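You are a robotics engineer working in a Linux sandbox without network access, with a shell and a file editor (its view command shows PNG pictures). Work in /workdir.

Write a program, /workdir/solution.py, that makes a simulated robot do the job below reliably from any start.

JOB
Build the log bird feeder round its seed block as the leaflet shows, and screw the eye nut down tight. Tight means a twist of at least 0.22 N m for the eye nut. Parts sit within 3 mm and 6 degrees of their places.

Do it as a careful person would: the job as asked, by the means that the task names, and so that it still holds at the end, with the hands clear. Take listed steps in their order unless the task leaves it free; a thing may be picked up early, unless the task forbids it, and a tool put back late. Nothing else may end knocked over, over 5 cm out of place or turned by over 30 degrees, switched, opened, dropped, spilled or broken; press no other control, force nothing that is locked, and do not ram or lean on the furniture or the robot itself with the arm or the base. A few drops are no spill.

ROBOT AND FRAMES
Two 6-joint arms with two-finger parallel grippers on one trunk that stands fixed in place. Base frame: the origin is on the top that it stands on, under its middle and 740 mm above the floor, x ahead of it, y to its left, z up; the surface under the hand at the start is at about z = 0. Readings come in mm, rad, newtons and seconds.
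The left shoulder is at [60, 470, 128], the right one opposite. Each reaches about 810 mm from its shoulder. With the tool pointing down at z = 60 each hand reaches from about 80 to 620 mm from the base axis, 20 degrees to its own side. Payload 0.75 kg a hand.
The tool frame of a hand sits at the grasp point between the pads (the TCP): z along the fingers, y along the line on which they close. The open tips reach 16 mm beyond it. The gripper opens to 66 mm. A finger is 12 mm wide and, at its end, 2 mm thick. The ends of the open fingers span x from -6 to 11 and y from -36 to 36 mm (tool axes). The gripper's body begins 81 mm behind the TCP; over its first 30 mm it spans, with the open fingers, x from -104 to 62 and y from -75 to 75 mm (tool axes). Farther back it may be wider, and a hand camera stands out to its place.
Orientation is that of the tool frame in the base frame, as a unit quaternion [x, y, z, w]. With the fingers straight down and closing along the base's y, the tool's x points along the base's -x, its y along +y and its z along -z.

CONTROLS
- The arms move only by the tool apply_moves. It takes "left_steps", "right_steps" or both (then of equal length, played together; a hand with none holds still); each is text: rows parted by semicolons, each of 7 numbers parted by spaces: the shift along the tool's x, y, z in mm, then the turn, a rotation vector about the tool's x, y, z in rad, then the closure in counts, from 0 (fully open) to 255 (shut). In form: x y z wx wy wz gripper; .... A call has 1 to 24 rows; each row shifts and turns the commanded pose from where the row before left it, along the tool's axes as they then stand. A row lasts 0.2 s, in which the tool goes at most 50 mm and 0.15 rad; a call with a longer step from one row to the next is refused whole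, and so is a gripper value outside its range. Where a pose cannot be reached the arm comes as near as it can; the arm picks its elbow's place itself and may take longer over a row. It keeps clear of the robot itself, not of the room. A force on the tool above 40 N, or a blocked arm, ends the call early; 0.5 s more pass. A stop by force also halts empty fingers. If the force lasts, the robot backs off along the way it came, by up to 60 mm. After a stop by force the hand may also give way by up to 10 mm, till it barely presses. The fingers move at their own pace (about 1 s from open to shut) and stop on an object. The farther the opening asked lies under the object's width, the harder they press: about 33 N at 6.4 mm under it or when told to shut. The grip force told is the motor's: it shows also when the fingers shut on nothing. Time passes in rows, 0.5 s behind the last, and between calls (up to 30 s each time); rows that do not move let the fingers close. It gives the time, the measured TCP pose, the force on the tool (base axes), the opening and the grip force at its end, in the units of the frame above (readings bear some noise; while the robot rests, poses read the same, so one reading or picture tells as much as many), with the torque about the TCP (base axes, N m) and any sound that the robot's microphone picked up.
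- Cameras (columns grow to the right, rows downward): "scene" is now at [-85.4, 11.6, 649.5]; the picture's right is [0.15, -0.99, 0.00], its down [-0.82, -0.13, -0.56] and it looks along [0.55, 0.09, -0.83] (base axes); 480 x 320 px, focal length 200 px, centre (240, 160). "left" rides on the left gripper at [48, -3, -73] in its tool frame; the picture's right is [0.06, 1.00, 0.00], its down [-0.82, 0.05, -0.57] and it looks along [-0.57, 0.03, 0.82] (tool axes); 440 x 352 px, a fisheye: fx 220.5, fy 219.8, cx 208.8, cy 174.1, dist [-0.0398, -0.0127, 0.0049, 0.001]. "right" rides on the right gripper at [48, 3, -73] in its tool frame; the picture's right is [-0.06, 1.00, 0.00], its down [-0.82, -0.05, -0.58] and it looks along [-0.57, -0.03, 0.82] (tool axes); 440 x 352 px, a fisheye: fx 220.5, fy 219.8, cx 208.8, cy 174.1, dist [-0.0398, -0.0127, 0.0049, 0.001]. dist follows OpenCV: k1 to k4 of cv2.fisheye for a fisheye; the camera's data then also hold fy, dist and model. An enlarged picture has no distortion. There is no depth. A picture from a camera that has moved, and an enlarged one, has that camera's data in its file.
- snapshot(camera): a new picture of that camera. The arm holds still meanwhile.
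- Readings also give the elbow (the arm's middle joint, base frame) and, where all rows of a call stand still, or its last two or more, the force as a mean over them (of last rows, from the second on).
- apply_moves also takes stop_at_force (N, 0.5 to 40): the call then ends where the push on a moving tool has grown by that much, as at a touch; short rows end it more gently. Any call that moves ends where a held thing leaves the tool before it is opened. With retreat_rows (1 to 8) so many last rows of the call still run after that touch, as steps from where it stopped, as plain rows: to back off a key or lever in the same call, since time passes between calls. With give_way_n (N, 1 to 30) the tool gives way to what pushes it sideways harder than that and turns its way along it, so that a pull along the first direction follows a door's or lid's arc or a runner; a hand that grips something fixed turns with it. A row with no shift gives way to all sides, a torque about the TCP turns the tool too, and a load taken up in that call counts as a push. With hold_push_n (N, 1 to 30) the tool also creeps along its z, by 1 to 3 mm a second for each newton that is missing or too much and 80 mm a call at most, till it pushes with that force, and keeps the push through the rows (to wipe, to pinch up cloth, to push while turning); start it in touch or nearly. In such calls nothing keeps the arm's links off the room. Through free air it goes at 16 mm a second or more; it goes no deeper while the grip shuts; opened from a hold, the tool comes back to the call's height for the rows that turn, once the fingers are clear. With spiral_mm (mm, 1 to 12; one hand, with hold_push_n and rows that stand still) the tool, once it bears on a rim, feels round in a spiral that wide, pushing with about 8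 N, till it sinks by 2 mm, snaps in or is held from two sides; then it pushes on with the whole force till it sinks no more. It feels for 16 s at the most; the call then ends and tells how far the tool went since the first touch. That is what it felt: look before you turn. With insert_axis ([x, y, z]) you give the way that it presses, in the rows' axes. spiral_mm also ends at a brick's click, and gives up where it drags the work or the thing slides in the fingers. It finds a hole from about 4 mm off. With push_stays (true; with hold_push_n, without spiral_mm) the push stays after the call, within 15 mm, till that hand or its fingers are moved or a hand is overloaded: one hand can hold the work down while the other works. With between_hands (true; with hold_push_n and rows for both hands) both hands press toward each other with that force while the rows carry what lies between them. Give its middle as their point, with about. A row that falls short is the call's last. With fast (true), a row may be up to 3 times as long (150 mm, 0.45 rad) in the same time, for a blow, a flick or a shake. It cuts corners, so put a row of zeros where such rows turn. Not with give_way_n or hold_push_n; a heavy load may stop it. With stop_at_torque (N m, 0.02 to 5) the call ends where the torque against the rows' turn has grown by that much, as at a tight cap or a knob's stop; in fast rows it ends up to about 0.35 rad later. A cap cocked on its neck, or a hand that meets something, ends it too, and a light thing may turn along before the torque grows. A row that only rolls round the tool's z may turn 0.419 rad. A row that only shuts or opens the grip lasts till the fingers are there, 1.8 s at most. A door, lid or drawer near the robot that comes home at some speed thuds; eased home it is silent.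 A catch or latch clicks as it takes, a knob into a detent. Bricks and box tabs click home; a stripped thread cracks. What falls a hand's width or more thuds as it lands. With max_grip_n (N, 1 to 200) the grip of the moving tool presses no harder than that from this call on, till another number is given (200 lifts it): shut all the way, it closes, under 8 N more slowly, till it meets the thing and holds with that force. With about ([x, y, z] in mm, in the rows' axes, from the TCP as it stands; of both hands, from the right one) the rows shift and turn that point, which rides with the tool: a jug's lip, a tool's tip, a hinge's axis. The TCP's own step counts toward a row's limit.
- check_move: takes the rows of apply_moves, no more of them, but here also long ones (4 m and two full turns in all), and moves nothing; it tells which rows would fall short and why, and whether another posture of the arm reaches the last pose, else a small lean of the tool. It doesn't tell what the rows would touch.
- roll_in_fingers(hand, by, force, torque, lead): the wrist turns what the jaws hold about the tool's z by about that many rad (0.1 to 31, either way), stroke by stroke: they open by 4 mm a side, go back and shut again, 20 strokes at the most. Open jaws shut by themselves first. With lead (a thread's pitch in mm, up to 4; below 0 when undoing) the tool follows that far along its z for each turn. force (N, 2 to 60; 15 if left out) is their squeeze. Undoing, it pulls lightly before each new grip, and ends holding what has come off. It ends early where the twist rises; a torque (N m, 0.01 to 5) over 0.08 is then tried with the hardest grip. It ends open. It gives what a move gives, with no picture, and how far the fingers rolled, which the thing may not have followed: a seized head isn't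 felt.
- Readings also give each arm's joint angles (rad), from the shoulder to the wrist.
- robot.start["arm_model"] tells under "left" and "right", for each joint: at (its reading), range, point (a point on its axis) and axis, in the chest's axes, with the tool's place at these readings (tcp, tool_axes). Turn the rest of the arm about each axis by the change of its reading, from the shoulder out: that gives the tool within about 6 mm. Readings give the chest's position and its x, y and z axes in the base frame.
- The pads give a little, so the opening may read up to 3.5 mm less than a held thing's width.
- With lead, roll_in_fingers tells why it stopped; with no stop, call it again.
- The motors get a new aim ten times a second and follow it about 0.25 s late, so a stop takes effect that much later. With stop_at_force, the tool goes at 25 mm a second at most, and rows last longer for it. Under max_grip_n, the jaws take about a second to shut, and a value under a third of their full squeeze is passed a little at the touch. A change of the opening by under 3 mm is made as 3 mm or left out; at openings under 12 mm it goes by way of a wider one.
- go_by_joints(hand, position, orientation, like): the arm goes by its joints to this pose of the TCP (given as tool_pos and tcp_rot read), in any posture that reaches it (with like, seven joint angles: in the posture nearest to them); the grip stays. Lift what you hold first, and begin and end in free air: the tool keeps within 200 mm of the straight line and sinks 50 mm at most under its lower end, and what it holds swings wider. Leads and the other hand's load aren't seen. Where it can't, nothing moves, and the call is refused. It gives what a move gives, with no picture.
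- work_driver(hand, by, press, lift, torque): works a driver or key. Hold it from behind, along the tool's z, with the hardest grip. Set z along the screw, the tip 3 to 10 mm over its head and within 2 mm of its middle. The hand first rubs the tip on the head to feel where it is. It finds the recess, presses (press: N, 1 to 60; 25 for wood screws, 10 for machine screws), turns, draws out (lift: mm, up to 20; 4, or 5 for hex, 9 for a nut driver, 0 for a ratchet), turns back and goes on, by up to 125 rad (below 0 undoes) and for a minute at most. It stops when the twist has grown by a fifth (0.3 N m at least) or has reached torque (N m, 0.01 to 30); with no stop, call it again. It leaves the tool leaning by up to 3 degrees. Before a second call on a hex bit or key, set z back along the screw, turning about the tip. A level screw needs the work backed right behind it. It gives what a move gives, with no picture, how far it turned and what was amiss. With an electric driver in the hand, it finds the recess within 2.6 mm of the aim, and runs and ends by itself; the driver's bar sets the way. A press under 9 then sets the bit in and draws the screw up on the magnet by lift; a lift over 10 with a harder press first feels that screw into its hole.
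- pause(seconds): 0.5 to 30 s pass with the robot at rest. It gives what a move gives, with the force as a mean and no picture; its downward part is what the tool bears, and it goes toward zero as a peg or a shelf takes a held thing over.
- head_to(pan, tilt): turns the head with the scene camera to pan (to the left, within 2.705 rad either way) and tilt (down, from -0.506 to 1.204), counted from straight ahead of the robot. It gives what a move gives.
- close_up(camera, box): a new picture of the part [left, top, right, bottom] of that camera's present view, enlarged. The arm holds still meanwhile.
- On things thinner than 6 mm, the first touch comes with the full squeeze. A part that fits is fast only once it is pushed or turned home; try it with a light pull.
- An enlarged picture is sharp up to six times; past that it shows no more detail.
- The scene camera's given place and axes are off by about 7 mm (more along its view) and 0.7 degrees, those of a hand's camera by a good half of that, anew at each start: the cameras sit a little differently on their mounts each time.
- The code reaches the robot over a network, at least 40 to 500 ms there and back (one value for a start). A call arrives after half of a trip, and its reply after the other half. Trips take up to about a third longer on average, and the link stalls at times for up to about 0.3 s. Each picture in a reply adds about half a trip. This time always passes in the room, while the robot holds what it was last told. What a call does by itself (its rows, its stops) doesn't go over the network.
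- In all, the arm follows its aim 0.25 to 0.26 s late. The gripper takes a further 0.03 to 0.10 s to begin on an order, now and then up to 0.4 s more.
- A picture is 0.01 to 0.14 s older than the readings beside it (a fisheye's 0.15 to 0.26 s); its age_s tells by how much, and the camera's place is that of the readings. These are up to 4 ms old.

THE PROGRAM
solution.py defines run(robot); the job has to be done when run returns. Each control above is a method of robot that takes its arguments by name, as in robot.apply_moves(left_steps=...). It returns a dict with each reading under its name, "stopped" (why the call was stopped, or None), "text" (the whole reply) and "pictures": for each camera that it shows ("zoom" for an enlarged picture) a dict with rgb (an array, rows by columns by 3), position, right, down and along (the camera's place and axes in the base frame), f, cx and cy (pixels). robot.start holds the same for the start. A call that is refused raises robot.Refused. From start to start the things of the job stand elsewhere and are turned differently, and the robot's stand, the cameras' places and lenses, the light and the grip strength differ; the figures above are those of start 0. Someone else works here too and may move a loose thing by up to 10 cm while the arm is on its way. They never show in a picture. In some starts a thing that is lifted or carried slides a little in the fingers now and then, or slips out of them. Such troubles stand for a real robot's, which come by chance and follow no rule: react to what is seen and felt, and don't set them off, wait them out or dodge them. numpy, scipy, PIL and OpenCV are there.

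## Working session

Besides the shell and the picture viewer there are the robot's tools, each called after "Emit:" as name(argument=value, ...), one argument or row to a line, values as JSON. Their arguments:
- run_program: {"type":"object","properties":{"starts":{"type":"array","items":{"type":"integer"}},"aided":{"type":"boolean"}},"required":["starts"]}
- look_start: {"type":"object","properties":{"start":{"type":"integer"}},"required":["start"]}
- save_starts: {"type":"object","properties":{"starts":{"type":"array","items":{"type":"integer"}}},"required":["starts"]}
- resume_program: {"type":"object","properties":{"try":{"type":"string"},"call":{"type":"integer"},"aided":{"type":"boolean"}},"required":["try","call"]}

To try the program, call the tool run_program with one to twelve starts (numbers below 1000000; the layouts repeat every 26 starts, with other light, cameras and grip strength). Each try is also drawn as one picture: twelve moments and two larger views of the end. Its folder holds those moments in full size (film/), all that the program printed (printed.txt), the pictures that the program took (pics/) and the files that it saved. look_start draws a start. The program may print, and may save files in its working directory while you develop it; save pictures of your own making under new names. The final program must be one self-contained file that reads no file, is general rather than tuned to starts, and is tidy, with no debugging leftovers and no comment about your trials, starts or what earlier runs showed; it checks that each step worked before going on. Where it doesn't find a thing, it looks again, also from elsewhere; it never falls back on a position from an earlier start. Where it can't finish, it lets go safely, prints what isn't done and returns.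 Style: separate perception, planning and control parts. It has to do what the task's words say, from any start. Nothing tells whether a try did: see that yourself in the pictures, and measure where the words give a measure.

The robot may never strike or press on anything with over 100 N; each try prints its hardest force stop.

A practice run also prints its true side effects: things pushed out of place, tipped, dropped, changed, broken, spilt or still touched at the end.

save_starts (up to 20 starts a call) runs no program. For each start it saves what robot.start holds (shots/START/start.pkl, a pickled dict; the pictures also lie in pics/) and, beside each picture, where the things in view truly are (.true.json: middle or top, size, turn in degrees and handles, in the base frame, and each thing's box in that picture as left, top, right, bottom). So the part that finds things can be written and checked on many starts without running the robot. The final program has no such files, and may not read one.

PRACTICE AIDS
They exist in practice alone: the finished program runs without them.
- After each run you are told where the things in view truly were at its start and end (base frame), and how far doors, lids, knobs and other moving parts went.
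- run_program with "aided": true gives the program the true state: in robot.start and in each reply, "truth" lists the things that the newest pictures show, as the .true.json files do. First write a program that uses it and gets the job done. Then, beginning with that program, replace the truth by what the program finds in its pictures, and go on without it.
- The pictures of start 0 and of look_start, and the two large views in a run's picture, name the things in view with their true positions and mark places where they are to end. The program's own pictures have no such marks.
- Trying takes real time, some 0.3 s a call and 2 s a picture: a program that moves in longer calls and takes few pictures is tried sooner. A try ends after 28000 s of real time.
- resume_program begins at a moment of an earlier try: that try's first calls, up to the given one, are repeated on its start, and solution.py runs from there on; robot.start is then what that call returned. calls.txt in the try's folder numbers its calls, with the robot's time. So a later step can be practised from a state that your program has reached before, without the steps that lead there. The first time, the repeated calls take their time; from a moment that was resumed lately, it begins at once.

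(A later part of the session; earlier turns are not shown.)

```bash
cd /workdir && cat src/g_planning.py
```

```text
# ======================================================================================
# Planning: free space, grasps and paths
# ======================================================================================

class Space:
    """The distance to the nearest obstacle, on a grid over the table."""

    CELL, FAR = 4.0, 68.0
    LOW, SIZE = np.array([40.0, -820.0, -8.0]), np.array([196, 411, 113])

    def __init__(self, bodies):
        heights = self.LOW[2] + self.CELL * np.arange(self.SIZE[2])
        self.grid = np.empty(self.SIZE, np.float32)
        self.grid[:] = np.minimum(heights, self.FAR)
        for body in bodies:
            if body.stamp is None or max(apart(body.pose, body.stamp[0])) > 0.3:
                body.stamp = body.pose, [self._patch(solid, body.pose) for solid in body.shape.solids]
            for cells, distances in body.stamp[1]:
                np.minimum(self.grid[cells], distances, out=self.grid[cells])

    def _patch(self, solid, where):
        corners = (carry(where, solid.corners) - self.LOW) / self.CELL
        first = np.clip(corners.min(axis=0) - self.FAR / self.CELL, 0, self.SIZE).astype(int)
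        last = np.clip(corners.max(axis=0) + self.FAR / self.CELL + 2, 0, self.SIZE).astype(int)
        cells = tuple(slice(a, b) for a, b in zip(first, last))
        x, y, z = (np.float32(low + self.CELL * index) for low, index in zip(self.LOW, np.ogrid[cells]))
        distances = np.full(last - first, -np.inf, np.float32)
        for a, b, c, d in np.float32(solid.planes @ inverse(where)):
            np.maximum(distances, (a * x + b * y) + (c * z + d), out=distances)
        return cells, distances

    def distance(self, points):
        index = ((points - self.LOW) / self.CELL).reshape(-1, 3)
        return map_coordinates(self.grid, index.T, order=1, mode='nearest').reshape(points.shape[:-1])


class Outline:
    """The gripper as dots, each with the margin that it has to keep."""

    def __init__(self):
        pieces = [(TIPS[side], 5.0, side) for side in TIPS] + [(ROOTS[side], 12.0, side) for side in ROOTS]
        rows = [(*dot, side, 0.3 * (spacing - 5))
                for shape, spacing, side in [*pieces, (PALM, 18.0, 0)] for dot in shape.dots(spacing)]
        rows = np.array(rows)
        self.closed, self.side = rows[:, :3], rows[:, 3]
        self.margins = rows[:, 4] + 0.04 * np.maximum(-self.closed[:, 2], 0)

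    def dots(self, openings):
        return self.closed + np.multiply.outer(np.multiply.outer(openings, self.side / 2), Y)


GRIPPER = Outline()
CAMERA_AXIS = unit((-0.57, 0.0, 0.82))


def gripper_bodies(hand, opening):
    """The fingertips, the fingers' roots and the palm of a hand."""
    fingers = [Body(shift(y=side * opening / 2), shapes[side], hand) for shapes in (TIPS, ROOTS) for side in (-1, 1)]
    return [*fingers, Body(np.eye(4), PALM, hand)]


def limb_bodies(link, posture):
    joints = (link.shoulder, *link.frames(posture)[:2])
    return [Body(pose(a, axes_from(b - a, np.cross(b - a, Z) + 1e-3)), LIMB) for a, b in zip(joints, joints[1:])]


def clearance(link, postures, openings, space, load=None):
    """How far the arm, and the dots of what it holds, keep from obstacles in each posture."""
    tools, (upper_arm, forearm) = link.tool(postures), link.limbs(postures)
    gaps = [space.distance(carry(tools, GRIPPER.dots(openings))) - GRIPPER.margins,
            2 * (space.distance(upper_arm) - 44), 2 * (space.distance(forearm) - 45)]
    if load is not None:
        gaps.append(space.distance(carry(tools, load)))
    return np.hstack(gaps).min(axis=1)


def limits(link):
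    """The range of each joint that moves keep to; the wrist stays bent, clear of its dead point."""
    low, high = link.low + 0.06, link.high - 0.06
    low[4], high[4] = 0.2, 1.85
    return low, high


def strain(link, tools):
    """The postures for these tool poses, and a cost for nearness to their limits (inf: beyond)."""
    postures, stretch = link.postures(tools)
    low, high = limits(link)
    room = np.minimum(postures - low, high - postures).min(axis=-1)
    cost = np.maximum(stretch - 565, 0) ** 2 / 500 + np.maximum(0.25 - room, 0) ** 2 * 40
    return postures, np.where((stretch < 600) & (room > 0), cost, np.inf)


def jumps(postures):
    """Whether a joint leaps between postures for poses that are near each other, as it does at the end of its range."""
    return np.abs(np.diff(postures, axis=0)).max(axis=(0, -1), initial=0) > 1.2


def crowding(gap):
    """A cost for passing so near to something."""
    return np.where(gap > 1, np.maximum(7 - np.minimum(gap, 7), 0) ** 2 / 8, np.inf)


def blindness(tools):
    """A cost for a hand camera that looks past the table."""
    return np.maximum(np.arccos(np.clip(-tools[..., 2, :3] @ CAMERA_AXIS, -1, 1)) / DEG - 50, 0) ** 2 / 900


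def stance_costs(link, stations, openings, space):
    """The cost of having the tool at all of several stations (stations x choices x 4 x 4)."""
    postures, cost = strain(link, stations)
    cost = cost.max(axis=0)
    cost[jumps(postures)] = np.inf
    openings = np.broadcast_to(openings, cost.shape)
    gap = np.full(len(cost), np.inf)
    for at_station in postures:
        live = np.flatnonzero(np.isfinite(cost) & (gap > 1))
        for chunk in np.array_split(live, len(live) // 500 + 1):
            gap[chunk] = np.minimum(gap[chunk], clearance(link, at_station[chunk], openings[chunk], space))
    return cost + crowding(gap)


class Path:
    """Finds postures between which straight moves of the joints keep a safe distance from things."""

    WEIGHTS = np.array([3, 3, 2, 0.7, 1, 0.3])
    SAFE = 20.0

    def __init__(self, link, start, goal, opening, space, load=None):
        self.link, self.ends, self.setting = link, np.array([start, goal]), (opening, space, load)
        self.end_gaps, self.end_places = clearance(link, self.ends, *self.setting), link.tool(self.ends)[:, :3, 3]
        low, high = limits(link)
        self.low, self.high = np.minimum(low, self.ends.min(axis=0)), np.maximum(high, self.ends.max(axis=0))
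        self.longest = max(603, *link.postures(link.tool(self.ends))[1] + 0.1)

    def advance(self, a, b):
        """The last safe posture on the way from a to b. Near its ends the path may be as close as they are."""
        postures = np.linspace(a, b, int(np.abs((b - a) * self.WEIGHTS).max() / 0.05) + 2)
        away = np.linalg.norm(self.link.tool(postures)[:, None, :3, 3] - self.end_places, axis=2)
        least = (self.end_gaps - 1 + 0.2 * np.maximum(away - 25, 0)).min(axis=1)
        safe = clearance(self.link, postures, *self.setting) >= np.minimum(least, self.SAFE)
        safe &= np.all((postures >= self.low - 1e-6) & (postures <= self.high + 1e-6), axis=1)
        safe &= self.link.postures(self.link.tool(postures))[1] < self.longest
        return b if safe.all() else postures[max(np.argmin(safe) - 2, 0)]

    def free(self, *corners):
        return all(self.advance(a, b) is b for a, b in zip(corners, corners[1:]))

    def find(self):
        start, goal = self.ends
        retreats = ((0, 0), (30, 0), (70, 0), (130, 0), (30, 40), (110, 50))
        stops = [[self.link.postures(shift(z=up) @ self.link.tool(end) @ shift(z=-back))[0] for up, back in retreats]
                 for end in self.ends]
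        stops = [[stop for stop in near_end if self.free(end, stop)] for end, near_end in zip(self.ends, stops)]
        ways = [[start, a, b, goal] for a, b in itertools.product(*stops)]
        for way in sorted(ways, key=lambda way: np.linalg.norm(np.diff(way, axis=0) * self.WEIGHTS, axis=1).sum()):
            if self.free(*way):
                return way
        way = self._explore()
        return way and self._shorten(way)

    def _explore(self):
        """Grow a tree of ways from each end toward random postures, till the two meet."""
        random = np.random.default_rng(0)
        trees = [[[end]] for end in self.ends]
        span = np.array([0.25, 0.5, 0.5, 0.7, 0.6, 0.7])

        def grow(tree, target):
            way = min(tree, key=lambda way: np.linalg.norm((way[-1] - target) * self.WEIGHTS))
            tree.append([*way, self.advance(way[-1], target)])
            return tree[-1]

        for k in range(1500):
            middle = self.ends[0] + random.uniform(-0.1, 1.1) * (self.ends[1] - self.ends[0])
            one = grow(trees[k % 2], np.clip(middle + span * random.normal(size=6) * 0.6, self.low, self.high))
            other = grow(trees[1 - k % 2], one[-1])
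            if other[-1] is one[-1]:
                return (one + other[::-1])[::1 - 2 * (k % 2)]
        return None

    def _shorten(self, way):
        for backward in (False, True):
            way = [a + share * (b - a) for a, b in zip(way, way[1:]) for share in (0, 0.33, 0.67)] + [way[-1]]
            way, kept = way[::-1], [0]
            while kept[-1] < len(way) - 1:
                farther = (k for k in range(len(way) - 1, kept[-1] + 1, -1) if self.free(way[kept[-1]], way[k]))
                kept.append(next(farther, kept[-1] + 1))
            way = [way[k] for k in kept]
        return way


# ======================================================================================
# Planning: how each part gets to its seat
# ======================================================================================

BACK_OFF = 40.0  # mm from which a hand comes in to a part
FIRST_TURN = 45  # degrees by which the nut has to be turned before it is let go
Grip = collections.namedtuple('Grip', 'cost arm part tool width')


def cheapest(grips):
    return min((grip for grip in grips if np.isfinite(grip.cost)), key=lambda grip: grip.cost, default=None)


def entry_height(kind, seat):
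    """How high over its seat a part with a hole is when that meets the tip of the rod."""
    return ROD_TOP - seat[2, 3] - kind.mouth


def best_turns(link, places, motions, tools, openings, space, further=()):
    """For each grasp, the least cost of moving a part so in one of these places, and that place.

    The further motions are not needed, but it is better if the arm can make them too.
    """
    at = (places[:, None] @ tools).reshape(-1, 4, 4)
    stations = [motion @ at for motion in motions]
    stations = np.array([*stations, stations[-1] @ shift(z=-BACK_OFF)])
    cost = stance_costs(link, stations, np.tile(np.minimum(openings, FULL_OPENING), len(places)), space) + blindness(at)
    cost = (cost + sum(np.minimum(strain(link, motion @ at)[1], 0.7) for motion in further)).reshape(len(places), -1)
    return cost.min(axis=0), places[cost.argmin(axis=0)]


def among_best(costs, count):
    """Indices of so many of the finite costs: the least ones, with some variety."""
    order = np.argsort(costs + np.random.default_rng(0).uniform(0, 3, len(costs)))[:count]
    return order[np.isfinite(costs[order])]


class Planner:
    """Chooses the part, the arms and the grips for one seat. A grip's tool pose is in the part's frame.

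    With each retry the grasps' costs are shaken more, so that other ways get their turn.
    """

    HAND_OVER = 4.0

    def __init__(self, arms, obstacles, kind, seat, retry=0):
        self.arms, self.obstacles, self.space, self.kind, self.seat = arms, obstacles, Space(obstacles), kind, seat
        self.random = np.random.default_rng(retry)
        self.costs = kind.costs + self.random.uniform(0, min(retry, 4), len(kind.costs))
        self.seatings = {arm: self.seating(arm, kind.tools, kind.widths) for arm in arms}
        self.hardness = min((cost + kind.costs).min() for cost, _ in self.seatings.values())

    def seating(self, arm, tools, widths):
        """For each grasp, the cost of seating the part with it, and the part's pose there."""
        kind, seat = self.kind, self.seat
        rise = 25.0 if kind.mouth is None else entry_height(kind, seat) + 15
        motions = [shift(z=height) for height in np.linspace(rise, kind.drop, int(rise / 45) + 2)]
        turns = [seat @ turn(Z, -FIRST_TURN * share) @ inverse(seat) for share in (0.5, 1, 1.4, 1.8) if kind is NUT]
        return best_turns(arm.link, seat @ kind.seated, motions + turns[:2], tools, np.add(widths, 7), self.space, turns[2:])

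    def held_seating(self, arm):
        """The cost of seating what an arm holds, and the part's pose there."""
        costs, places = self.seating(arm, inverse(arm.held.local)[None], [arm.width])
        return costs[0], places[0]

    def _takings(self, arm, part, grasps):
        kind = self.kind
        cost, places = best_turns(arm.link, part.pose @ kind.alike, [shift(z=25), np.eye(4)],
                                  kind.tools[grasps], kind.widths[grasps] + 12, self.space)
        return cost + self.costs[grasps], inverse(part.pose) @ places

    def taking(self, parts):
        """The grip on one of these parts that leads to the seat most easily, or None."""
        kind, options = self.kind, []
        for arm in self.arms:
            later = self.seatings[arm][0]
            grasps = among_best(later + self.costs, 250)
            for part in parts if len(grasps) else ():
                cost, turns = self._takings(arm, part, grasps)
                k = np.argmin(cost + later[grasps])
                options.append(Grip(cost[k] + later[grasps[k]], arm, part, turns[k] @ kind.tools[grasps[k]], kind.widths[grasps[k]]))
        for arm in self.arms:
            if min((grip.cost for grip in options), default=np.inf) > self.HAND_OVER + self.hardness + 1.5:
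                options += self._taking_to_hand_over(arm, parts)
        return cheapest(options)

    def lifting(self, parts):
        """The easiest grip on one of these parts, wherever it may lead; or None."""
        kind, options = self.kind, []
        grasps = among_best(self.costs, 600)
        for arm, part in itertools.product(self.arms, parts):
            cost, turns = self._takings(arm, part, grasps)
            k = np.argmin(cost)
            options.append(Grip(cost[k], arm, part, turns[k] @ kind.tools[grasps[k]], kind.widths[grasps[k]]))
        return cheapest(options)

    def _taking_to_hand_over(self, giver, parts):
        kind = self.kind
        grasps = among_best(self.costs, 300)
        part, cost, turns = min(((part, *self._takings(giver, part, grasps)) for part in parts), key=lambda row: row[1].min())
        few = among_best(cost, 100)
        meeting = self.meeting(giver, kind.tools[grasps[few]], kind.widths[grasps[few]], cost[few]) if len(few) else None
        if meeting is None:
            return []
        k = few[meeting[0]]
        return [Grip(meeting[2].cost, giver, part, turns[k] @ kind.tools[grasps[k]], kind.widths[grasps[k]])]

    def meeting(self, giver, tools, widths, costs):
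        """How one of the giver's grips is best handed on: its index, the part's pose and the taker's grip."""
        kind, taker = self.kind, self.arms[giver is self.arms[0]]
        later = np.tile(self.seatings[taker][0] + self.costs, len(kind.alike))
        few = among_best(later, 320)
        if not len(few):
            return None
        others, other_widths = (kind.alike[:, None] @ kind.tools).reshape(-1, 4, 4)[few], kind.widths[few % len(kind.tools)]
        places = self._meeting_places()
        mine, theirs = self._holding_costs(giver, places, tools), self._holding_costs(taker, places, others)
        total = np.array([(column[:, None] + theirs).min(axis=0) for column in mine.T])
        total += costs[:, None] + later[few] + self._hand_gaps(tools, widths.max() + 8, others, other_widths + 10)
        for i, j in zip(*np.unravel_index(np.argsort(total, axis=None)[:600:12], total.shape)):
            for place in places[np.argsort(mine[:, i] + theirs[:, j])[:8]] if np.isfinite(total[i, j]) else ():
                if self._can_meet(giver, place @ tools[i], widths[i] + 8, taker, place @ others[j], other_widths[j] + 10):
                    return i, place, Grip(total[i, j] + self.HAND_OVER, taker, None, others[j], other_widths[j])
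        return None

    def _meeting_places(self):
        """Random poses for the part in free air between the arms."""
        places = np.tile(np.eye(4), (6000, 1, 1))
        places[:, :3, :3] = Rotation.from_quat(self.random.normal(size=(len(places), 4))).as_matrix()
        places[:, :3, 3] = self.random.uniform((330, -170, 130), (500, 170, 380), (len(places), 3))
        return places[self.space.distance(carry(places, self.kind.dots[::3])).min(axis=1) > 45][:2000]

    def _holding_costs(self, arm, places, tools):
        """The cost of each grasp (columns) in each place (rows); low places are better than high ones."""
        at = places[:, None] @ tools
        palm = self.space.distance(carry(at, [(0, 0, -150)]))[..., 0]
        return strain(arm.link, at)[1] + np.where(palm > 50, places[:, None, 2, 3] / 500, np.inf) + blindness(at) / 5

    @staticmethod
    def _hand_gaps(tools, opening, others, other_openings):
        """For each pair of grasps, a cost for the nearness of the two grippers."""
        bench = shift(440, 0, 330)
        space = Space(gripper_bodies(Body(bench), opening))
        dots = carry(others, GRIPPER.dots(other_openings)[:, ::3])
        return np.array([crowding((space.distance(carry(bench @ inverse(tool), dots)) - GRIPPER.margins[::3]).min(axis=1) / 1.5 - 2)
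                         for tool in tools])

    def _can_meet(self, *hands):
        """Whether each of two hands can come to its pose, and leave it, while the other is at its own."""
        for (arm, tool, opening), (other, *there) in itertools.permutations((hands[:3], hands[3:])):
            space = Space(self.obstacles + other.bodies_at(*there))
            stations = np.array([[tool @ shift(z=-back)] for back in (0, 20, BACK_OFF)])
            if stance_costs(arm.link, stations, opening, space)[0] > 8:
                return False
        return True


def tool_at(position, lean=0.0, toward=0.0):
    """A tool pose that points down, leaning by so many degrees toward a heading."""
    return shift(*position) @ turn(Z, toward) @ turn(Y, 180 - lean)


def near(kind):
    """The distance from which a hand's camera sees such a part well."""
    return 110.0 + 0.4 * kind.size


def plan_view(arms, place, distance, space, blockers, random, slant=30.0, across=(0, 0, 0)):
    """An arm, and a pose of its hand from which the camera sees a place past the fingers; or None.

    The line of sight is to be about so many degrees off the vertical, and perhaps across a direction.
    """
    turns = np.array([tool_at((0, 0, 0), lean, toward) @ turn(Z, flip)
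                      for lean in range(0, 76, 15) for toward in range(0, 360, 20) for flip in (0, 180)])
    options = []
    for arm, farther in itertools.product(arms, (1.0, 1.3, 1.7)):
        camera, tools = arm.camera.local, turns.copy()
        gaze = unit(camera[:3, 2] - 0.3 * camera[:3, 1]) * distance * farther
        tools[:, :3, 3] = place - turns[:, :3, :3] @ (camera[:3, 3] + gaze)
        back = turns[:, :3, :3] @ -gaze
        postures, cost = strain(arm.link, tools)
        cost += ((np.arccos(unit(back)[:, 2]) / DEG - slant) / 20) ** 2 + 6 * (farther - 1) + random.uniform(0, 1, len(cost))
        cost += 8 * (first_hit(blockers, place, back)[0] < 1) + 4 * (unit(back) @ across) ** 2
        cost += crowding(clearance(arm.link, postures, FULL_OPENING, space) / 3.5 - 6)
        options.append((cost.min(), arm, tools[np.argmin(cost)]))
    cost, arm, tool = min(options, key=lambda option: option[0])
    return (arm, tool) if np.isfinite(cost) else None


def search_places(world, kind):
    """Places from which to search the whole table, those first that are near where such a part was."""
    start = world.last_seen.get(kind, (world.loose(kind) or world.of(PARTS_TRAY) or [world.floor])[0].position)
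    places = [np.array([x, y, 20.0]) for x in (400, 600) for y in range(-500, 501, 200)]
    return [np.array([*start[:2], 20.0])] + sorted(places, key=lambda place: np.linalg.norm(place - start))


def elbow_room(part):
    """The room round a part that a hand may need to take it."""
    return Body(pose(part.middle * (1, 1, 0)), Shape([Solid(extrude(circle(130, 12), 2, 0, 25), ANY)], step=100.0))


def hanging_poses(arm):
    """Poses of what an arm holds, with the fingers pointing down and all just clear of the ground."""
    tools = np.array([tool_at((0, 0, 0), lean) @ turn(Z, flip) for lean in (0, 20, 40) for flip in (0, 180)])
    lowest = carry(tools, np.vstack([arm.load(), GRIPPER.dots(arm.width)]))[..., 2].min(axis=1)
    return np.array([shift(z=4 - low) @ tool @ arm.held.local for tool, low in zip(tools, lowest)])


def resting_places(arm, rests, table, obstacles, random):
    """Poses in which an arm can lay what it holds in one of these ways on a level top with room round it, the easiest first."""
    kind, space, count = arm.held.kind, Space(obstacles), 4000
    places = random.choice(rests, count)
    places[:, :3] = about(2, random.uniform(0, 2 * np.pi, count)) @ places[:, :3]
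    places[:, :2, 3] += random.uniform((340, -560), (660, 560), (count, 2))
    feet = carry(places, block(kind.shape.low - 8, kind.shape.high + 8)) * (1, 1, 0)
    reach = first_hit([table, *obstacles], 1e5 * Z, feet.reshape(-1, 3) - 1e5 * Z)[0].reshape(count, -1)
    ground = np.where(np.isfinite(reach), np.maximum(1 - reach, 0) * 1e5, 1e3)
    places[:, 2, 3] += ground[:, 0]
    places = places[(np.ptp(ground, axis=1) < 1) & (ground[:, 0] < 15)]
    places = places[space.distance(carry(places, kind.dots[::2]) + 16 * Z).min(axis=1) > 14]
    tools = shift(z=kind.drop) @ places @ inverse(arm.held.local)
    stations = np.array([shift(z=25) @ tools, tools, tools @ shift(z=-BACK_OFF)])
    cost = stance_costs(arm.link, stations, min(arm.width + 10, FULL_OPENING), space)
    cost += np.linalg.norm(places[:, :3, 3] - arm.held.position, axis=1) / 150
    return places[among_best(cost, 8)]


def rail_spots(world):
    """Poses on the rails of the tray and of the rack, with x along the rail."""
    on_tray = [shift(TRAY_RAIL_X + side * NOTCH_AT, TRAY_RAIL_Y + along, RAIL_TOP) @ turn(Z, 90)
               for side in (-1, 1) for along in (-20, 0, 20)]
    on_rack = [shift(along, row + side * NOTCH_AT, RAIL_TOP)
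               for row in (-RACK_ROW, RACK_ROW) for side in (-1, 1) for along in (-70, 0, 70)]
    spots = [part.pose @ spot @ half for part in world.of(PARTS_TRAY, RACK)
             for spot in (on_rack if part.kind is RACK else on_tray) for half in spins(2)]
    return np.array(spots)


def plan_perch(arms, collar, spots, space):
    """The pinch that takes the collar to one of these spots, and its pose there; or None."""
    tools, options = collar_pinches(), []
    openings, motions = np.full(len(tools), 38.0), [shift(z=20), np.eye(4)]
    for arm in arms:
        cost, places = best_turns(arm.link, collar.pose @ COLLAR.alike, motions, tools, openings, space)
        for spot in spots:
            total = cost + best_turns(arm.link, spot[None], motions, tools, openings, space)[0] + apart(spot, collar.pose)[0] / 100
            k = np.argmin(total)
            spin = inverse(collar.pose) @ places[k]
            options.append((Grip(total[k], arm, collar, spin @ tools[k], 27.0), spot @ inverse(spin)))
    return min((option for option in options if np.isfinite(option[0].cost)), key=lambda option: option[0].cost, default=None)


def turning_costs(link, arcs, opening, space):
    """The cost of each pose on some arcs (steps x arcs x 4 x 4). The joints are to move evenly, and the arm to stay bent."""
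    at = arcs.reshape(-1, 4, 4)
    cost = stance_costs(link, np.array([at, at @ shift(z=-BACK_OFF)]), opening, space).reshape(len(arcs), -1)
    postures, stretch = link.postures(arcs)
    rate = np.abs(np.diff(postures, axis=0, prepend=postures[:1])).max(axis=2)
    cost += blindness(arcs) / 4 + np.maximum(stretch - 578, 0) ** 2 / 70 + np.maximum(rate / 0.15 - 1, 0) ** 2
    return np.where(rate < 0.7, cost, np.inf)


def clockwise(start, axis, angles):
    """A pose turned clockwise by each of these angles, about the z of another pose."""
    return np.array([axis @ turn(Z, -angle) @ inverse(axis) @ start for angle in angles])


def free_turn(link, start, axis, least, most, space):
    """By how many degrees, between two bounds, a hand that holds the nut can turn it from where it is."""
    angles = np.arange(0, most + 1, 3)
    costs = turning_costs(link, clockwise(start, axis, angles)[:, None], 22.0, space)[:, 0]
    return angles[np.logical_and.accumulate((angles <= least) | np.isfinite(costs))][-1]


def plan_stroke(arms, nut, space):
    """A grip on the faces of the nut's ring, and the degrees by which to turn it clockwise; or None.

    It begins the easiest chain of strokes for the next half turn. The fingers may close a little ahead of the ring.
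    """
    tools = np.array([half @ grasp((0, 0, RING_Z), pitch, flip, 12)
                      for half in spins(2) for pitch in range(45, 76, 5) for flip in (0, 180)])
    angles = np.arange(0, 301, 6)
    arcs = np.array([nut.pose @ turn(Z, -angle) for angle in angles])[:, None] @ tools
    costs = np.hstack([turning_costs(arm.link, arcs, 22.0, space) for arm in arms])
    onward = 20.0 * (angles < 180) - angles / 30
    for now in np.flatnonzero(angles < 180)[::-1]:
        strokes = np.full((4, *costs.shape), np.inf)
        for ahead, stroke in enumerate(strokes):
            stroke[now + ahead + 2:] = np.maximum.accumulate(costs[now + ahead:])[2:] + ahead ** 2 + 3
        strokes += onward[:, None]
        onward[now] = min(onward[now], strokes.min())
    first, last, k = np.unravel_index(np.argmin(strokes), strokes.shape)
    grip = Grip(strokes.min(), arms[k // len(tools)], nut, turn(Z, -angles[first]) @ tools[k % len(tools)], 7.0)
    return cheapest([grip]) and (grip, angles[last] - angles[first])
```

```bash
cd /workdir && cat src/b_tkinds.py; cat exp/dbg.py; cat t62.py
```

```text
# ======================================================================================
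# The kinds of parts: where they belong, how they can lie, and how they can be held
# ======================================================================================

TIPS = {side: fingertip_shape(side) for side in (-1, 1)}
ROOTS = {side: finger_root_shape(side) for side in (-1, 1)}
PALM, LIMB = palm_shape(), limb_shape()
PAD_X = 3.3
FULL_OPENING = 66.0


def grasp(point, pitch, flip, depth, yaw=0.0, roll=0.0):
    """A tool pose that closes along y on a point, leaning toward +x by pitch.

    The fingertips reach depth beyond the point. With flip 0 the camera is on the upper side.
    """
    return (shift(*point) @ turn(Z, yaw) @ turn(X, roll) @ turn(Y, 180 + pitch) @ turn(Z, flip)
            @ shift(x=-PAD_X, z=depth - TIP_Z))


class Kind:
    """What all parts of one kind share.

    count: how many there are; rests: the ways it can lie, and wobble: by how many degrees they
    may be off; alike: the turns that leave it looking the same; seated: those that its seat
    allows; grasps: rows of tool pose, width between the fingers and cost; squeeze: the grip force;
    mouth: the height at which the rod enters it; drop: from how high over its place it is let go;
    looks: the shape that it is recognised by; mix_ups: the turns that are hard to tell from afar;
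    bar: the share of its outline that a picture has to bear out where it is expected.
    """

    def __init__(self, name, shape, count=1, rests=(), wobble=0.05, alike=(np.eye(4),), seated=None,
                 grasps=(), squeeze=20.0, mouth=None, drop=0.0, looks=None, mix_ups=(), bar=0.45):
        self.name, self.shape, self.count, self.wobble, self.squeeze = name, shape, count, wobble, squeeze
        self.mouth, self.drop, self.looks, self.mix_ups, self.bar = mouth, drop, looks or shape, mix_ups, bar
        self.rests = np.array([shift(z=-carry(rest, shape.corners)[:, 2].min()) @ rest for rest in rests] or [np.eye(4)])
        self.alike = np.array(alike)
        self.lyings = (self.rests[:, None] @ self.alike).reshape(-1, 4, 4)
        self.seated = self.alike if seated is None else np.array(seated)
        self.tools, self.widths, self.costs = (np.array([row[k] for row in grasps]) for k in range(3))
        self.centre, self.size = (shape.low + shape.high) / 2, np.max(shape.high - shape.low)
        self.dots = shape.dots(np.clip(self.size / 14, 4, 10))


def spins(count):
    return [turn(Z, 360 * k / count) for k in range(count)]


def either_way_up(turns):
    return turns + [t @ turn(X, 180) for t in turns]


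def log_grasps():
    return [(grasp((along, 0, 0), pitch, flip, depth, roll=roll), 22.0,
             (along / 32) ** 2 + (roll / 25) ** 2 + (pitch / 50) ** 2 + (9 - depth) / 4)
            for along in (0, 12, 22, 30, 60) for pitch in (-30, -15, 0, 15, 25, 32, 39, 46, 54)
            for roll in (-50, -40, -30, -20, -10, 0, 10, 20, 30, 40, 50) for flip in (0, 180) for depth in (5, 8)]


def gable_grasps():
    by_faces = [(grasp((along, 0, 25 - 0.2 * along), pitch, flip, 7), 12.0, (along / 20) ** 2 + (pitch / 50) ** 2)
                for along in (0, 12, 24) for pitch in range(-60, 61, 6) for flip in (0, 180)]
    by_peak = [(grasp((0, 0, 19.5), pitch, flip, 3, roll=roll), 60.0, 4.0 + (pitch / 20) ** 2)
               for roll in (-90, -84, 84, 90) for pitch in range(-30, 31, 10) for flip in (0, 180)]
    return by_faces + by_peak


def seed_grasps():
    return [(grasp((0, 0, height), pitch, flip, depth), 54.0, ((pitch - 60) / 30) ** 2 + (9 - depth) / 4 + height / 40)
            for height in (0, 12, 24) for pitch in range(42, 91, 6) for flip in (0, 180) for depth in (5, 9)]


def roof_grasps():
    return [(grasp((along, 0, -10), pitch, flip, 6), 22.0, (along / 25) ** 2 + (pitch / 60) ** 2)
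            for along in (0, 12, 24, 40) for pitch in range(24, 85, 6) for flip in (0, 180)]


def collar_grasps():
    """By the rim, with the fingertips reaching past it."""
    from_above = [(shift(x=-2.5) @ grasp((0, 0, 5 * np.sin(pitch * DEG) - 3.5), pitch, flip, 0), 27.0, ((pitch - 30) / 20) ** 2)
                  for pitch in range(20, 56, 5) for flip in (0, 180)]
    from_below = [(grasp((0, 0, 2), pitch, flip, 2), 27.0, 3.0) for pitch in (150, 165, 180) for flip in (0, 180)]
    return from_above + from_below


def collar_pinches():
    """By the cone, where the collar stands on a flat top."""
    return np.array([shift(x=-4) @ grasp((0, 0, 5 * np.sin(pitch * DEG) + 3), pitch, flip, 0)
                     for pitch in range(10, 41, 5) for flip in (0, 180)])


def nut_grasps():
    by_boss = [(grasp((0, 0, 4.5), pitch, flip, depth, yaw=yaw), 18.0, 0.5 + (6 - depth) / 3 + (max(pitch - 85, 0) / 25) ** 2)
               for yaw in (-90, 90) for pitch in range(70, 131, 6) for flip in (0, 180) for depth in (3, 6)]
    by_ring = [(grasp((0, 0, RING_Z), pitch, flip, depth), 7.0, ((pitch - 35) / 30) ** 2 + (10 - depth) / 8)
               for pitch in range(20, 71, 5) for flip in (0, 180) for depth in (0, 10)]
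    return by_boss + by_ring


UPRIGHT = np.eye(4)
FLOOR = Kind('floor', floor_shape(), alike=spins(2))
RACK = Kind('log rack', rack_shape(), alike=spins(2), looks=rack_shape(loaded=True))
PARTS_TRAY = Kind('tray', tray_shape())
LEAFLET = Kind('leaflet', leaflet_shape())
SEED_BLOCK = Kind('seed block', seed_shape(), 1, [UPRIGHT, turn(X, 90)], 4.0, either_way_up(spins(36)),
                  grasps=seed_grasps(), squeeze=12.0, mouth=-SEED_HALF)
LOG = Kind('log', log_shape(), 10, [UPRIGHT], 3.0, either_way_up(spins(2)), grasps=log_grasps())
GABLE = Kind('gable', gable_shape(), 2, [UPRIGHT, turn(X, 96)], 5.0, spins(2), grasps=gable_grasps())
ROOF = Kind('roof', roof_shape(), 1, [UPRIGHT], 5.0, spins(2), grasps=roof_grasps(), squeeze=30.0, mouth=-RIDGE_H)
COLLAR = Kind('collar', collar_shape(), 1, [UPRIGHT, turn(X, 180), turn(X, 108.4)], 4.0, spins(36), grasps=collar_grasps(),
              squeeze=15.0, mouth=0.0, drop=8.0, mix_ups=[shift(z=COLLAR_H) @ turn(X, 180)])
NUT = Kind('eye nut', nut_shape(), 1, [UPRIGHT, turn(X, 100)], 10.0, spins(2), seated=spins(60), grasps=nut_grasps(),
           squeeze=30.0, mouth=0.0, bar=0.25)
KINDS = (LEAFLET, RACK, FLOOR, GABLE, ROOF, PARTS_TRAY, SEED_BLOCK, LOG, COLLAR, NUT)
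FIXTURES = (LEAFLET, FLOOR, PARTS_TRAY, RACK)


def assembly():
    """The leaflet's steps: each a kind of part and its seats in the floor's frame."""
    steps = [(SEED_BLOCK, [shift(z=FLOOR_TOP + SEED_HALF + 1)])]
    for layer in range(1, 7):
        height = SILL_Z + 2 * NOTCH_FLAT * layer
        seats = [turn(Z, 90 * (layer % 2)) @ shift(0, side * NOTCH_AT, height) for side in (-1, 1)]
        steps.append((LOG if layer < 6 else GABLE, seats))
    ridge = height + GABLE_TOP + 23.0
    return steps + [(ROOF, [shift(z=ridge) @ turn(Z, 90)]), (COLLAR, [shift(z=ridge)]), (NUT, [shift(z=ROD_TOP)])]


STEPS = assembly()
NUT_DOWN = STEPS[-2][1][0][2, 3] + COLLAR_H


import pickle,time,traceback,io,zlib,base64,sys,builtins
np.set_printoptions(precision=1,suppress=True,linewidth=250)
DBG=dict(rec='',n=0,calls=0,t=0,t0=time.time(),truth={},job=None,floor=None)
def log(*a):
    with open('log.txt','a') as f: builtins.print(*a,file=f)
def print(*a):
    builtins.print('c%d'%DBG['calls'],*a);log('PRINT c%d'%DBG['calls'],*a)
    if sys.exc_info()[0] and not isinstance(sys.exc_info()[1],Trouble): log(traceback.format_exc())
def P6(p): return np.r_[p[:3,3],Rotation.from_matrix(p[:3,:3]).as_euler('ZYX',degrees=True)]
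def D6(a,b): return offset(a,b)*[1,1,1,57.3,57.3,57.3]
def overlay(view,bodies,blockers=(),S=2):
    im=cv2.resize(view.rgb[:,:,::-1].clip(0,255).astype(np.uint8),None,fx=S,fy=S,interpolation=cv2.INTER_CUBIC)
    tr=Trace(view,list(bodies),[*bodies,*[b for b in blockers if b not in bodies]])
    if len(tr.local):
        tr.scan(3);e,m=tr.match(tr.points(),1.2)
        for p,a,s,mm in zip(tr.pixels,tr.across,tr.span,m):
            t=a[::-1]*(1,-1)*s*0.25
            cv2.line(im,tuple((((p-t+.5)*S-.5)*16).astype(int)),tuple((((p+t+.5)*S-.5)*16).astype(int)),(255,255,0) if mm>0.4 else (255,0,255),1,cv2.LINE_AA,4)
    return im
TNAME={'floor':'feeder floor','log':'notched log','gable':'gable','seed block':'seed block','roof':'feeder roof','collar':'copper collar','eye nut':'eye nut'}
def true_of(part):
    """my error against the truth, both relative to the floor"""
    w=DBG['job'].world;f=DBG['floor']
    if f is None or part.kind.name not in TNAME: return ''
    yaw=heading(w.floor.pose[:3,0]);ty=yaw+wrapped(f['yaw']-yaw,90)
    into=w.floor.pose@inverse(shift(*f['centre'][:2])@turn(Z,ty))
    T=[(np.linalg.norm(carry(into,t['centre'])-part.middle),k,t) for k,t in enumerate(DBG['truth']) if t['name']==TNAME[part.kind.name]]
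    if not T: return 'T none'
    t=min(T)[2];my=heading(part.pose[:3,0])+(90 if part.kind is ROOF else 0)
    return 'Terr %s yaw %.0f tilt %.0f/%s'%(part.middle-carry(into,t['centre']),wrapped(my-yaw-t['yaw']+ty,180),tilt_of(part.pose[:3,2]),t.get('tilt'))
def wrap(cls,name,before=None,after=None):
    old=getattr(cls,name)
    def new(self,*a,**k):
        if before: before(self,*a,**k)
        r=old(self,*a,**k)
        if after: after(r,self,*a,**k)
        return r
    setattr(cls,name,new)
_look=Eyes.look
def look(self,arm,target=None,**k):
    DBG['n']+=1;n=DBG['n'];_run=Fit.run;last=[]
    open('look_%03d.bin'%n,'wb').write(freeze(DBG['job'],(arm,target,k)))
    def run(f,s):
        _run(f,s)
        if not last:
            seen=list(dict.fromkeys(p for _,B,_ in f.sights for p in B));f.txt='share %.2f/%d'%f.support(*seen)
            f.txt+=''.join(' %.2f/%d'%f.support(p) for p in (target,arm.held) if p in seen)
            f.views=[(v,B,bl) for v,B,bl in f.sights if B]
        last.append(f);return f
    Fit.run=run;before=arm.drift.hand(arm.joints);held=arm.held and arm.held.local;fl=self.world.floor.pose;tp=target and target.pose;DBG['rec']=''
    try: return _look(self,arm,target,**k)
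    finally:
        Fit.run=_run;f=last[0] if last else None
        for i,(v,B,bl) in enumerate(f.views if f else ()):
            cv2.imwrite(f'L{n:03d}_{i}.jpg',overlay(v,B+(arm.tips if v.parent is arm.camera else []),bl,1.5),[cv2.IMWRITE_JPEG_QUALITY,85])
        log(f"  L{n} c{DBG['calls']} {arm.side[0]}",f and f.txt,'hand',D6(arm.hand.pose,before),*(['held',D6(arm.held.local,held)] if held is not None else []),
            *(['tgt',D6(target.pose,tp)] if target else []),'fl',D6(self.world.floor.pose,fl)[[0,1,5]],true_of(target or arm.held) if target or arm.held else '',DBG['rec'])
Eyes.look=look
_slide=best_slide
def best_slide(view,bodies,*a):
    r=_slide(view,bodies,*a);DBG['rec']=DBG.get('rec','')+' slide %.2f'%r[1]+(str(D6(r[0],bodies[0].pose)) if r[1]>0.05 else '');return r
_bestfit=best_fit
def best_fit(s,part,starts,*b):
    p=part.pose;r=_bestfit(s,part,starts,*b);DBG['rec']+=' BEST %s %.2f'%(D6(part.pose,p),r[0]);return r
_call=Rig.call
def call(self,c,**k):
    r=_call(self,c,**k);DBG['calls']+=1;DBG['t']=r.get('t',DBG['t']);DBG['last']=r
    if r.get('pictures') and 'truth' in r and (c=='snapshot' or not DBG['truth']): DBG['truth']=r['truth']
    for t in r.get('truth',()) if c in('snapshot','close_up') else ():
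        if t['name']=='feeder floor': DBG['floor']=t
    with open('replies.pkl','ab') as f: pickle.dump((DBG['calls'],c,k,{a:b for a,b in r.items() if a!='pictures' and (a!='truth' or c in('snapshot','close_up'))}),f)
    if r['stopped'] or any(w in r['text'].lower() for w in ('sound','short','thud','click','crack')): log('  !!',DBG['calls'],c,r['stopped'],'|',' / '.join(l for l in r['text'].split('\n') if not l.startswith(('left','right','t:','chest','head p','stopped','truth')))[:300])
    return r
Rig.call=call
wrap(Arm,'squeeze',after=lambda r,s,f:log('  grip',s.side,s.opening,DBG['last'][s.side+'_finger_force']))
def show(w):
    log(' | '.join(p.kind.name[-4:]+'?'*(not p.sure)+str(P6(p.pose).round(0).astype(int).tolist()).replace(', ',',') for p in w.parts if p.parent is None))
_pano=Eyes._panorama
def pano(self): DBG['pano']=_pano(self);return DBG['pano']
Eyes._panorama=pano
def surveyed(r,s):
    show(s.world);v=DBG['pano'];cv2.imwrite('S%04d.jpg'%DBG['calls'],overlay(v,[p for p in s.world.parts],s.blockers(v),1),[cv2.IMWRITE_JPEG_QUALITY,85])
def presurvey(s): log('survey c',DBG['calls']);open('survey_%04d.bin'%DBG['calls'],'wb').write(freeze(DBG['job'],None))
wrap(Eyes,'first_survey',after=surveyed);wrap(Eyes,'survey',presurvey,surveyed)
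def preexplore(s,arm,kind,place): log('explore',kind.name,place,arm.side,P6(arm.hand.pose));open('explore_%04d.bin'%DBG['calls'],'wb').write(freeze(DBG['job'],(arm,kind,place)))
wrap(Eyes,'explore',preexplore,lambda r,s,arm,kind,place:log('  ->',[(P6(p.pose),p.sure) for p in s.world.loose(kind) if np.linalg.norm(p.middle-place)<100 or kind.count==1]))
wrap(Eyes,'judge',after=lambda r,s,arm,p:log('    judged',p.kind.name,p.sure,'%.2f %.2f'%r[:2],D6(r[2],p.local),true_seat(p)))
def true_seat(p): return 'SEAT '+true_of(p)
wrap(Hands,'take',lambda s,g:log('take',g.part.kind.name,'cost %.1f'%g.cost,g.arm.side,P6(g.part.pose),P6(g.part.pose@g.tool),'w',g.width))
wrap(Hands,'hand_over',lambda s,a,p,g:log('hand-over',P6(p),'cost %.1f'%g.cost,'w',g.width))
wrap(Hands,'put_down',lambda s,a,p:log('put down',P6(p)))
wrap(Hands,'perch',lambda s,c:log('perch',P6(c.pose)))
wrap(Hands,'watch',after=lambda r,s,*a:log('watch',r and P6(r.camera.pose)))
wrap(Hands,'sight_rod',after=lambda r,s,*a:log('  sighted',[(p.kind.name,P6(p.local)) for p in s.world.feeder() if p.kind in (ROOF,COLLAR)]))
_dip=Arm.dip
def dip(s,d):
    p=s.hand.position;_dip(s,d);log('    dip %.1f moved'%d,s.hand.position-p)
Arm.dip=dip
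wrap(Job,'make_room',lambda s,p:log('make room',p.kind.name))
wrap(Hands,'misfit',after=lambda r,s,*a:log('    misfit',sys._getframe(2).f_code.co_name,np.round(r,1).tolist()))
wrap(Job,'check',lambda s,p:log('check',p.kind.name))
TW=[]
wrap(TwistGauge,'twist',after=lambda r,*a:TW.append(round(float(r),2)))
def stroked(r,s,nut): log('stroke',TW,'z %.1f'%nut.local[2,3],'floor',P6(s.world.floor.pose)[[0,1,3]],[(t['centre'],t['yaw']) for t in DBG['truth'] if t['name'] in('eye nut','feeder floor')]);TW.clear()
wrap(Hands,'stroke',after=stroked)
def _names():
    d={}
    for k,v in list(globals().items()):
        if isinstance(v,(type,Kind,Shape)) and getattr(v,'__module__',__name__)==__name__: d[k]=v
        if isinstance(v,Kind): d[k+'.shape']=v.shape
    for s in (-1,1): d[f'TIPS{s}']=TIPS[s];d[f'ROOTS{s}']=ROOTS[s]
    return d
def freeze(J,extra):
    ids={id(v):k for k,v in _names().items()};ids[id(J.rig.robot)]='robot'
    for b in [*J.world.parts,*J.rig.bodies(),J.world.room]:
        if b and b.stamp is not None: ids[id(b.stamp)]='none'
    for a in ('rgb','smooth','colour'):
        if getattr(J.eyes.wide,a,None) is not None: ids[id(getattr(J.eyes.wide,a))]='none'
    class P(pickle.Pickler):
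        def persistent_id(s,o): return ids.get(id(o))
    f=io.BytesIO();P(f).dump((J,extra,{k:DBG[k] for k in ('n','calls','t','floor')}));return zlib.compress(f.getvalue(),1)
def restore(robot,blob=None):
    names=_names();names['robot']=robot;names['none']=None
    class U(pickle.Unpickler):
        def persistent_load(s,k): return names[k]
    J,extra,d=U(io.BytesIO(zlib.decompress(blob or base64.b64decode(CHECKPOINT)))).load();DBG.update(d);DBG['job']=J
    if not hasattr(J.world,'room'): J.world.room=surroundings(J.world.table)
    for a in J.rig.arms: a.drift.__dict__.setdefault('misses',0)
    return J,extra
def checkpoint(J):
    if J.world.floor: open('cp_%d.bin'%DBG['calls'],'wb').write(freeze(J,None))
    log('CP',DBG['calls'],'stage',J.stage(),'try',J.tries[J.stage()],'t',round(DBG['t']),'real',round(time.time()-DBG['t0']))
    if DBG.get('stop') and DBG['stop'](J): raise SystemExit
wrap(Job,'advance',checkpoint)
def run(robot):
    if 'CHECKPOINT' in globals(): job=restore(robot)[0];job.tries[job.stage()]-=1
    else: job=Job(robot)
    DBG['job']=job
    try: job.work()
    except SystemExit: pass
    except Exception: log(traceback.format_exc());builtins.print(traceback.format_exc()[-600:])
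    try: job.finish()
    except Exception: log(traceback.format_exc());builtins.print(traceback.format_exc()[-600:])
    print('t',round(DBG['t']),'real',round(time.time()-DBG['t0']))
"""worst seat error: mean over the nut phase, and at the end; retries in lay"""
from final import *
import glob,os
for run in sys.argv[1:]:
    L=open(f'/workdir/runs/{run}/log.txt').read().split('\n')
    n0=next((int(l.split()[1]) for l in L if l.startswith('CP') and l.split()[3]=='0'),None)
    if n0 is None: continue
    f=open(f'/workdir/runs/{run}/replies.pkl','rb');H={};T={}
    while True:
        try: n,c,k,r=pickle.load(f)
        except EOFError: break
        if 'truth' in r and n>=n0:
            for key,v in errors(r['truth']).items(): H.setdefault(key,[]).append(v[0]);T[key]=v[1]
    if len(H)<14: continue
    mid={k:np.mean(v[:max(len(v)-20,1)],axis=0) for k,v in H.items()};end={k:np.mean(v[-12:],axis=0) for k,v in H.items()}
    w=lambda D:max(D,key=lambda k:np.linalg.norm(D[k]))
    lays=sum('misfit lay' in l for l in L)
    print(run[1:3],'%3s'%run[9:],'lays',lays,'| layers',*['%.1f'%max(np.linalg.norm(mid[k]) for k in mid if k[0]==i) for i in range(10) if any(k[0]==i for k in mid)],'| end',w(end),'%.1f'%np.linalg.norm(end[w(end)]),end[w(end)].round(1),'tilt',max(min(t or 0,180-(t or 0)) for t in T.values()))
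```

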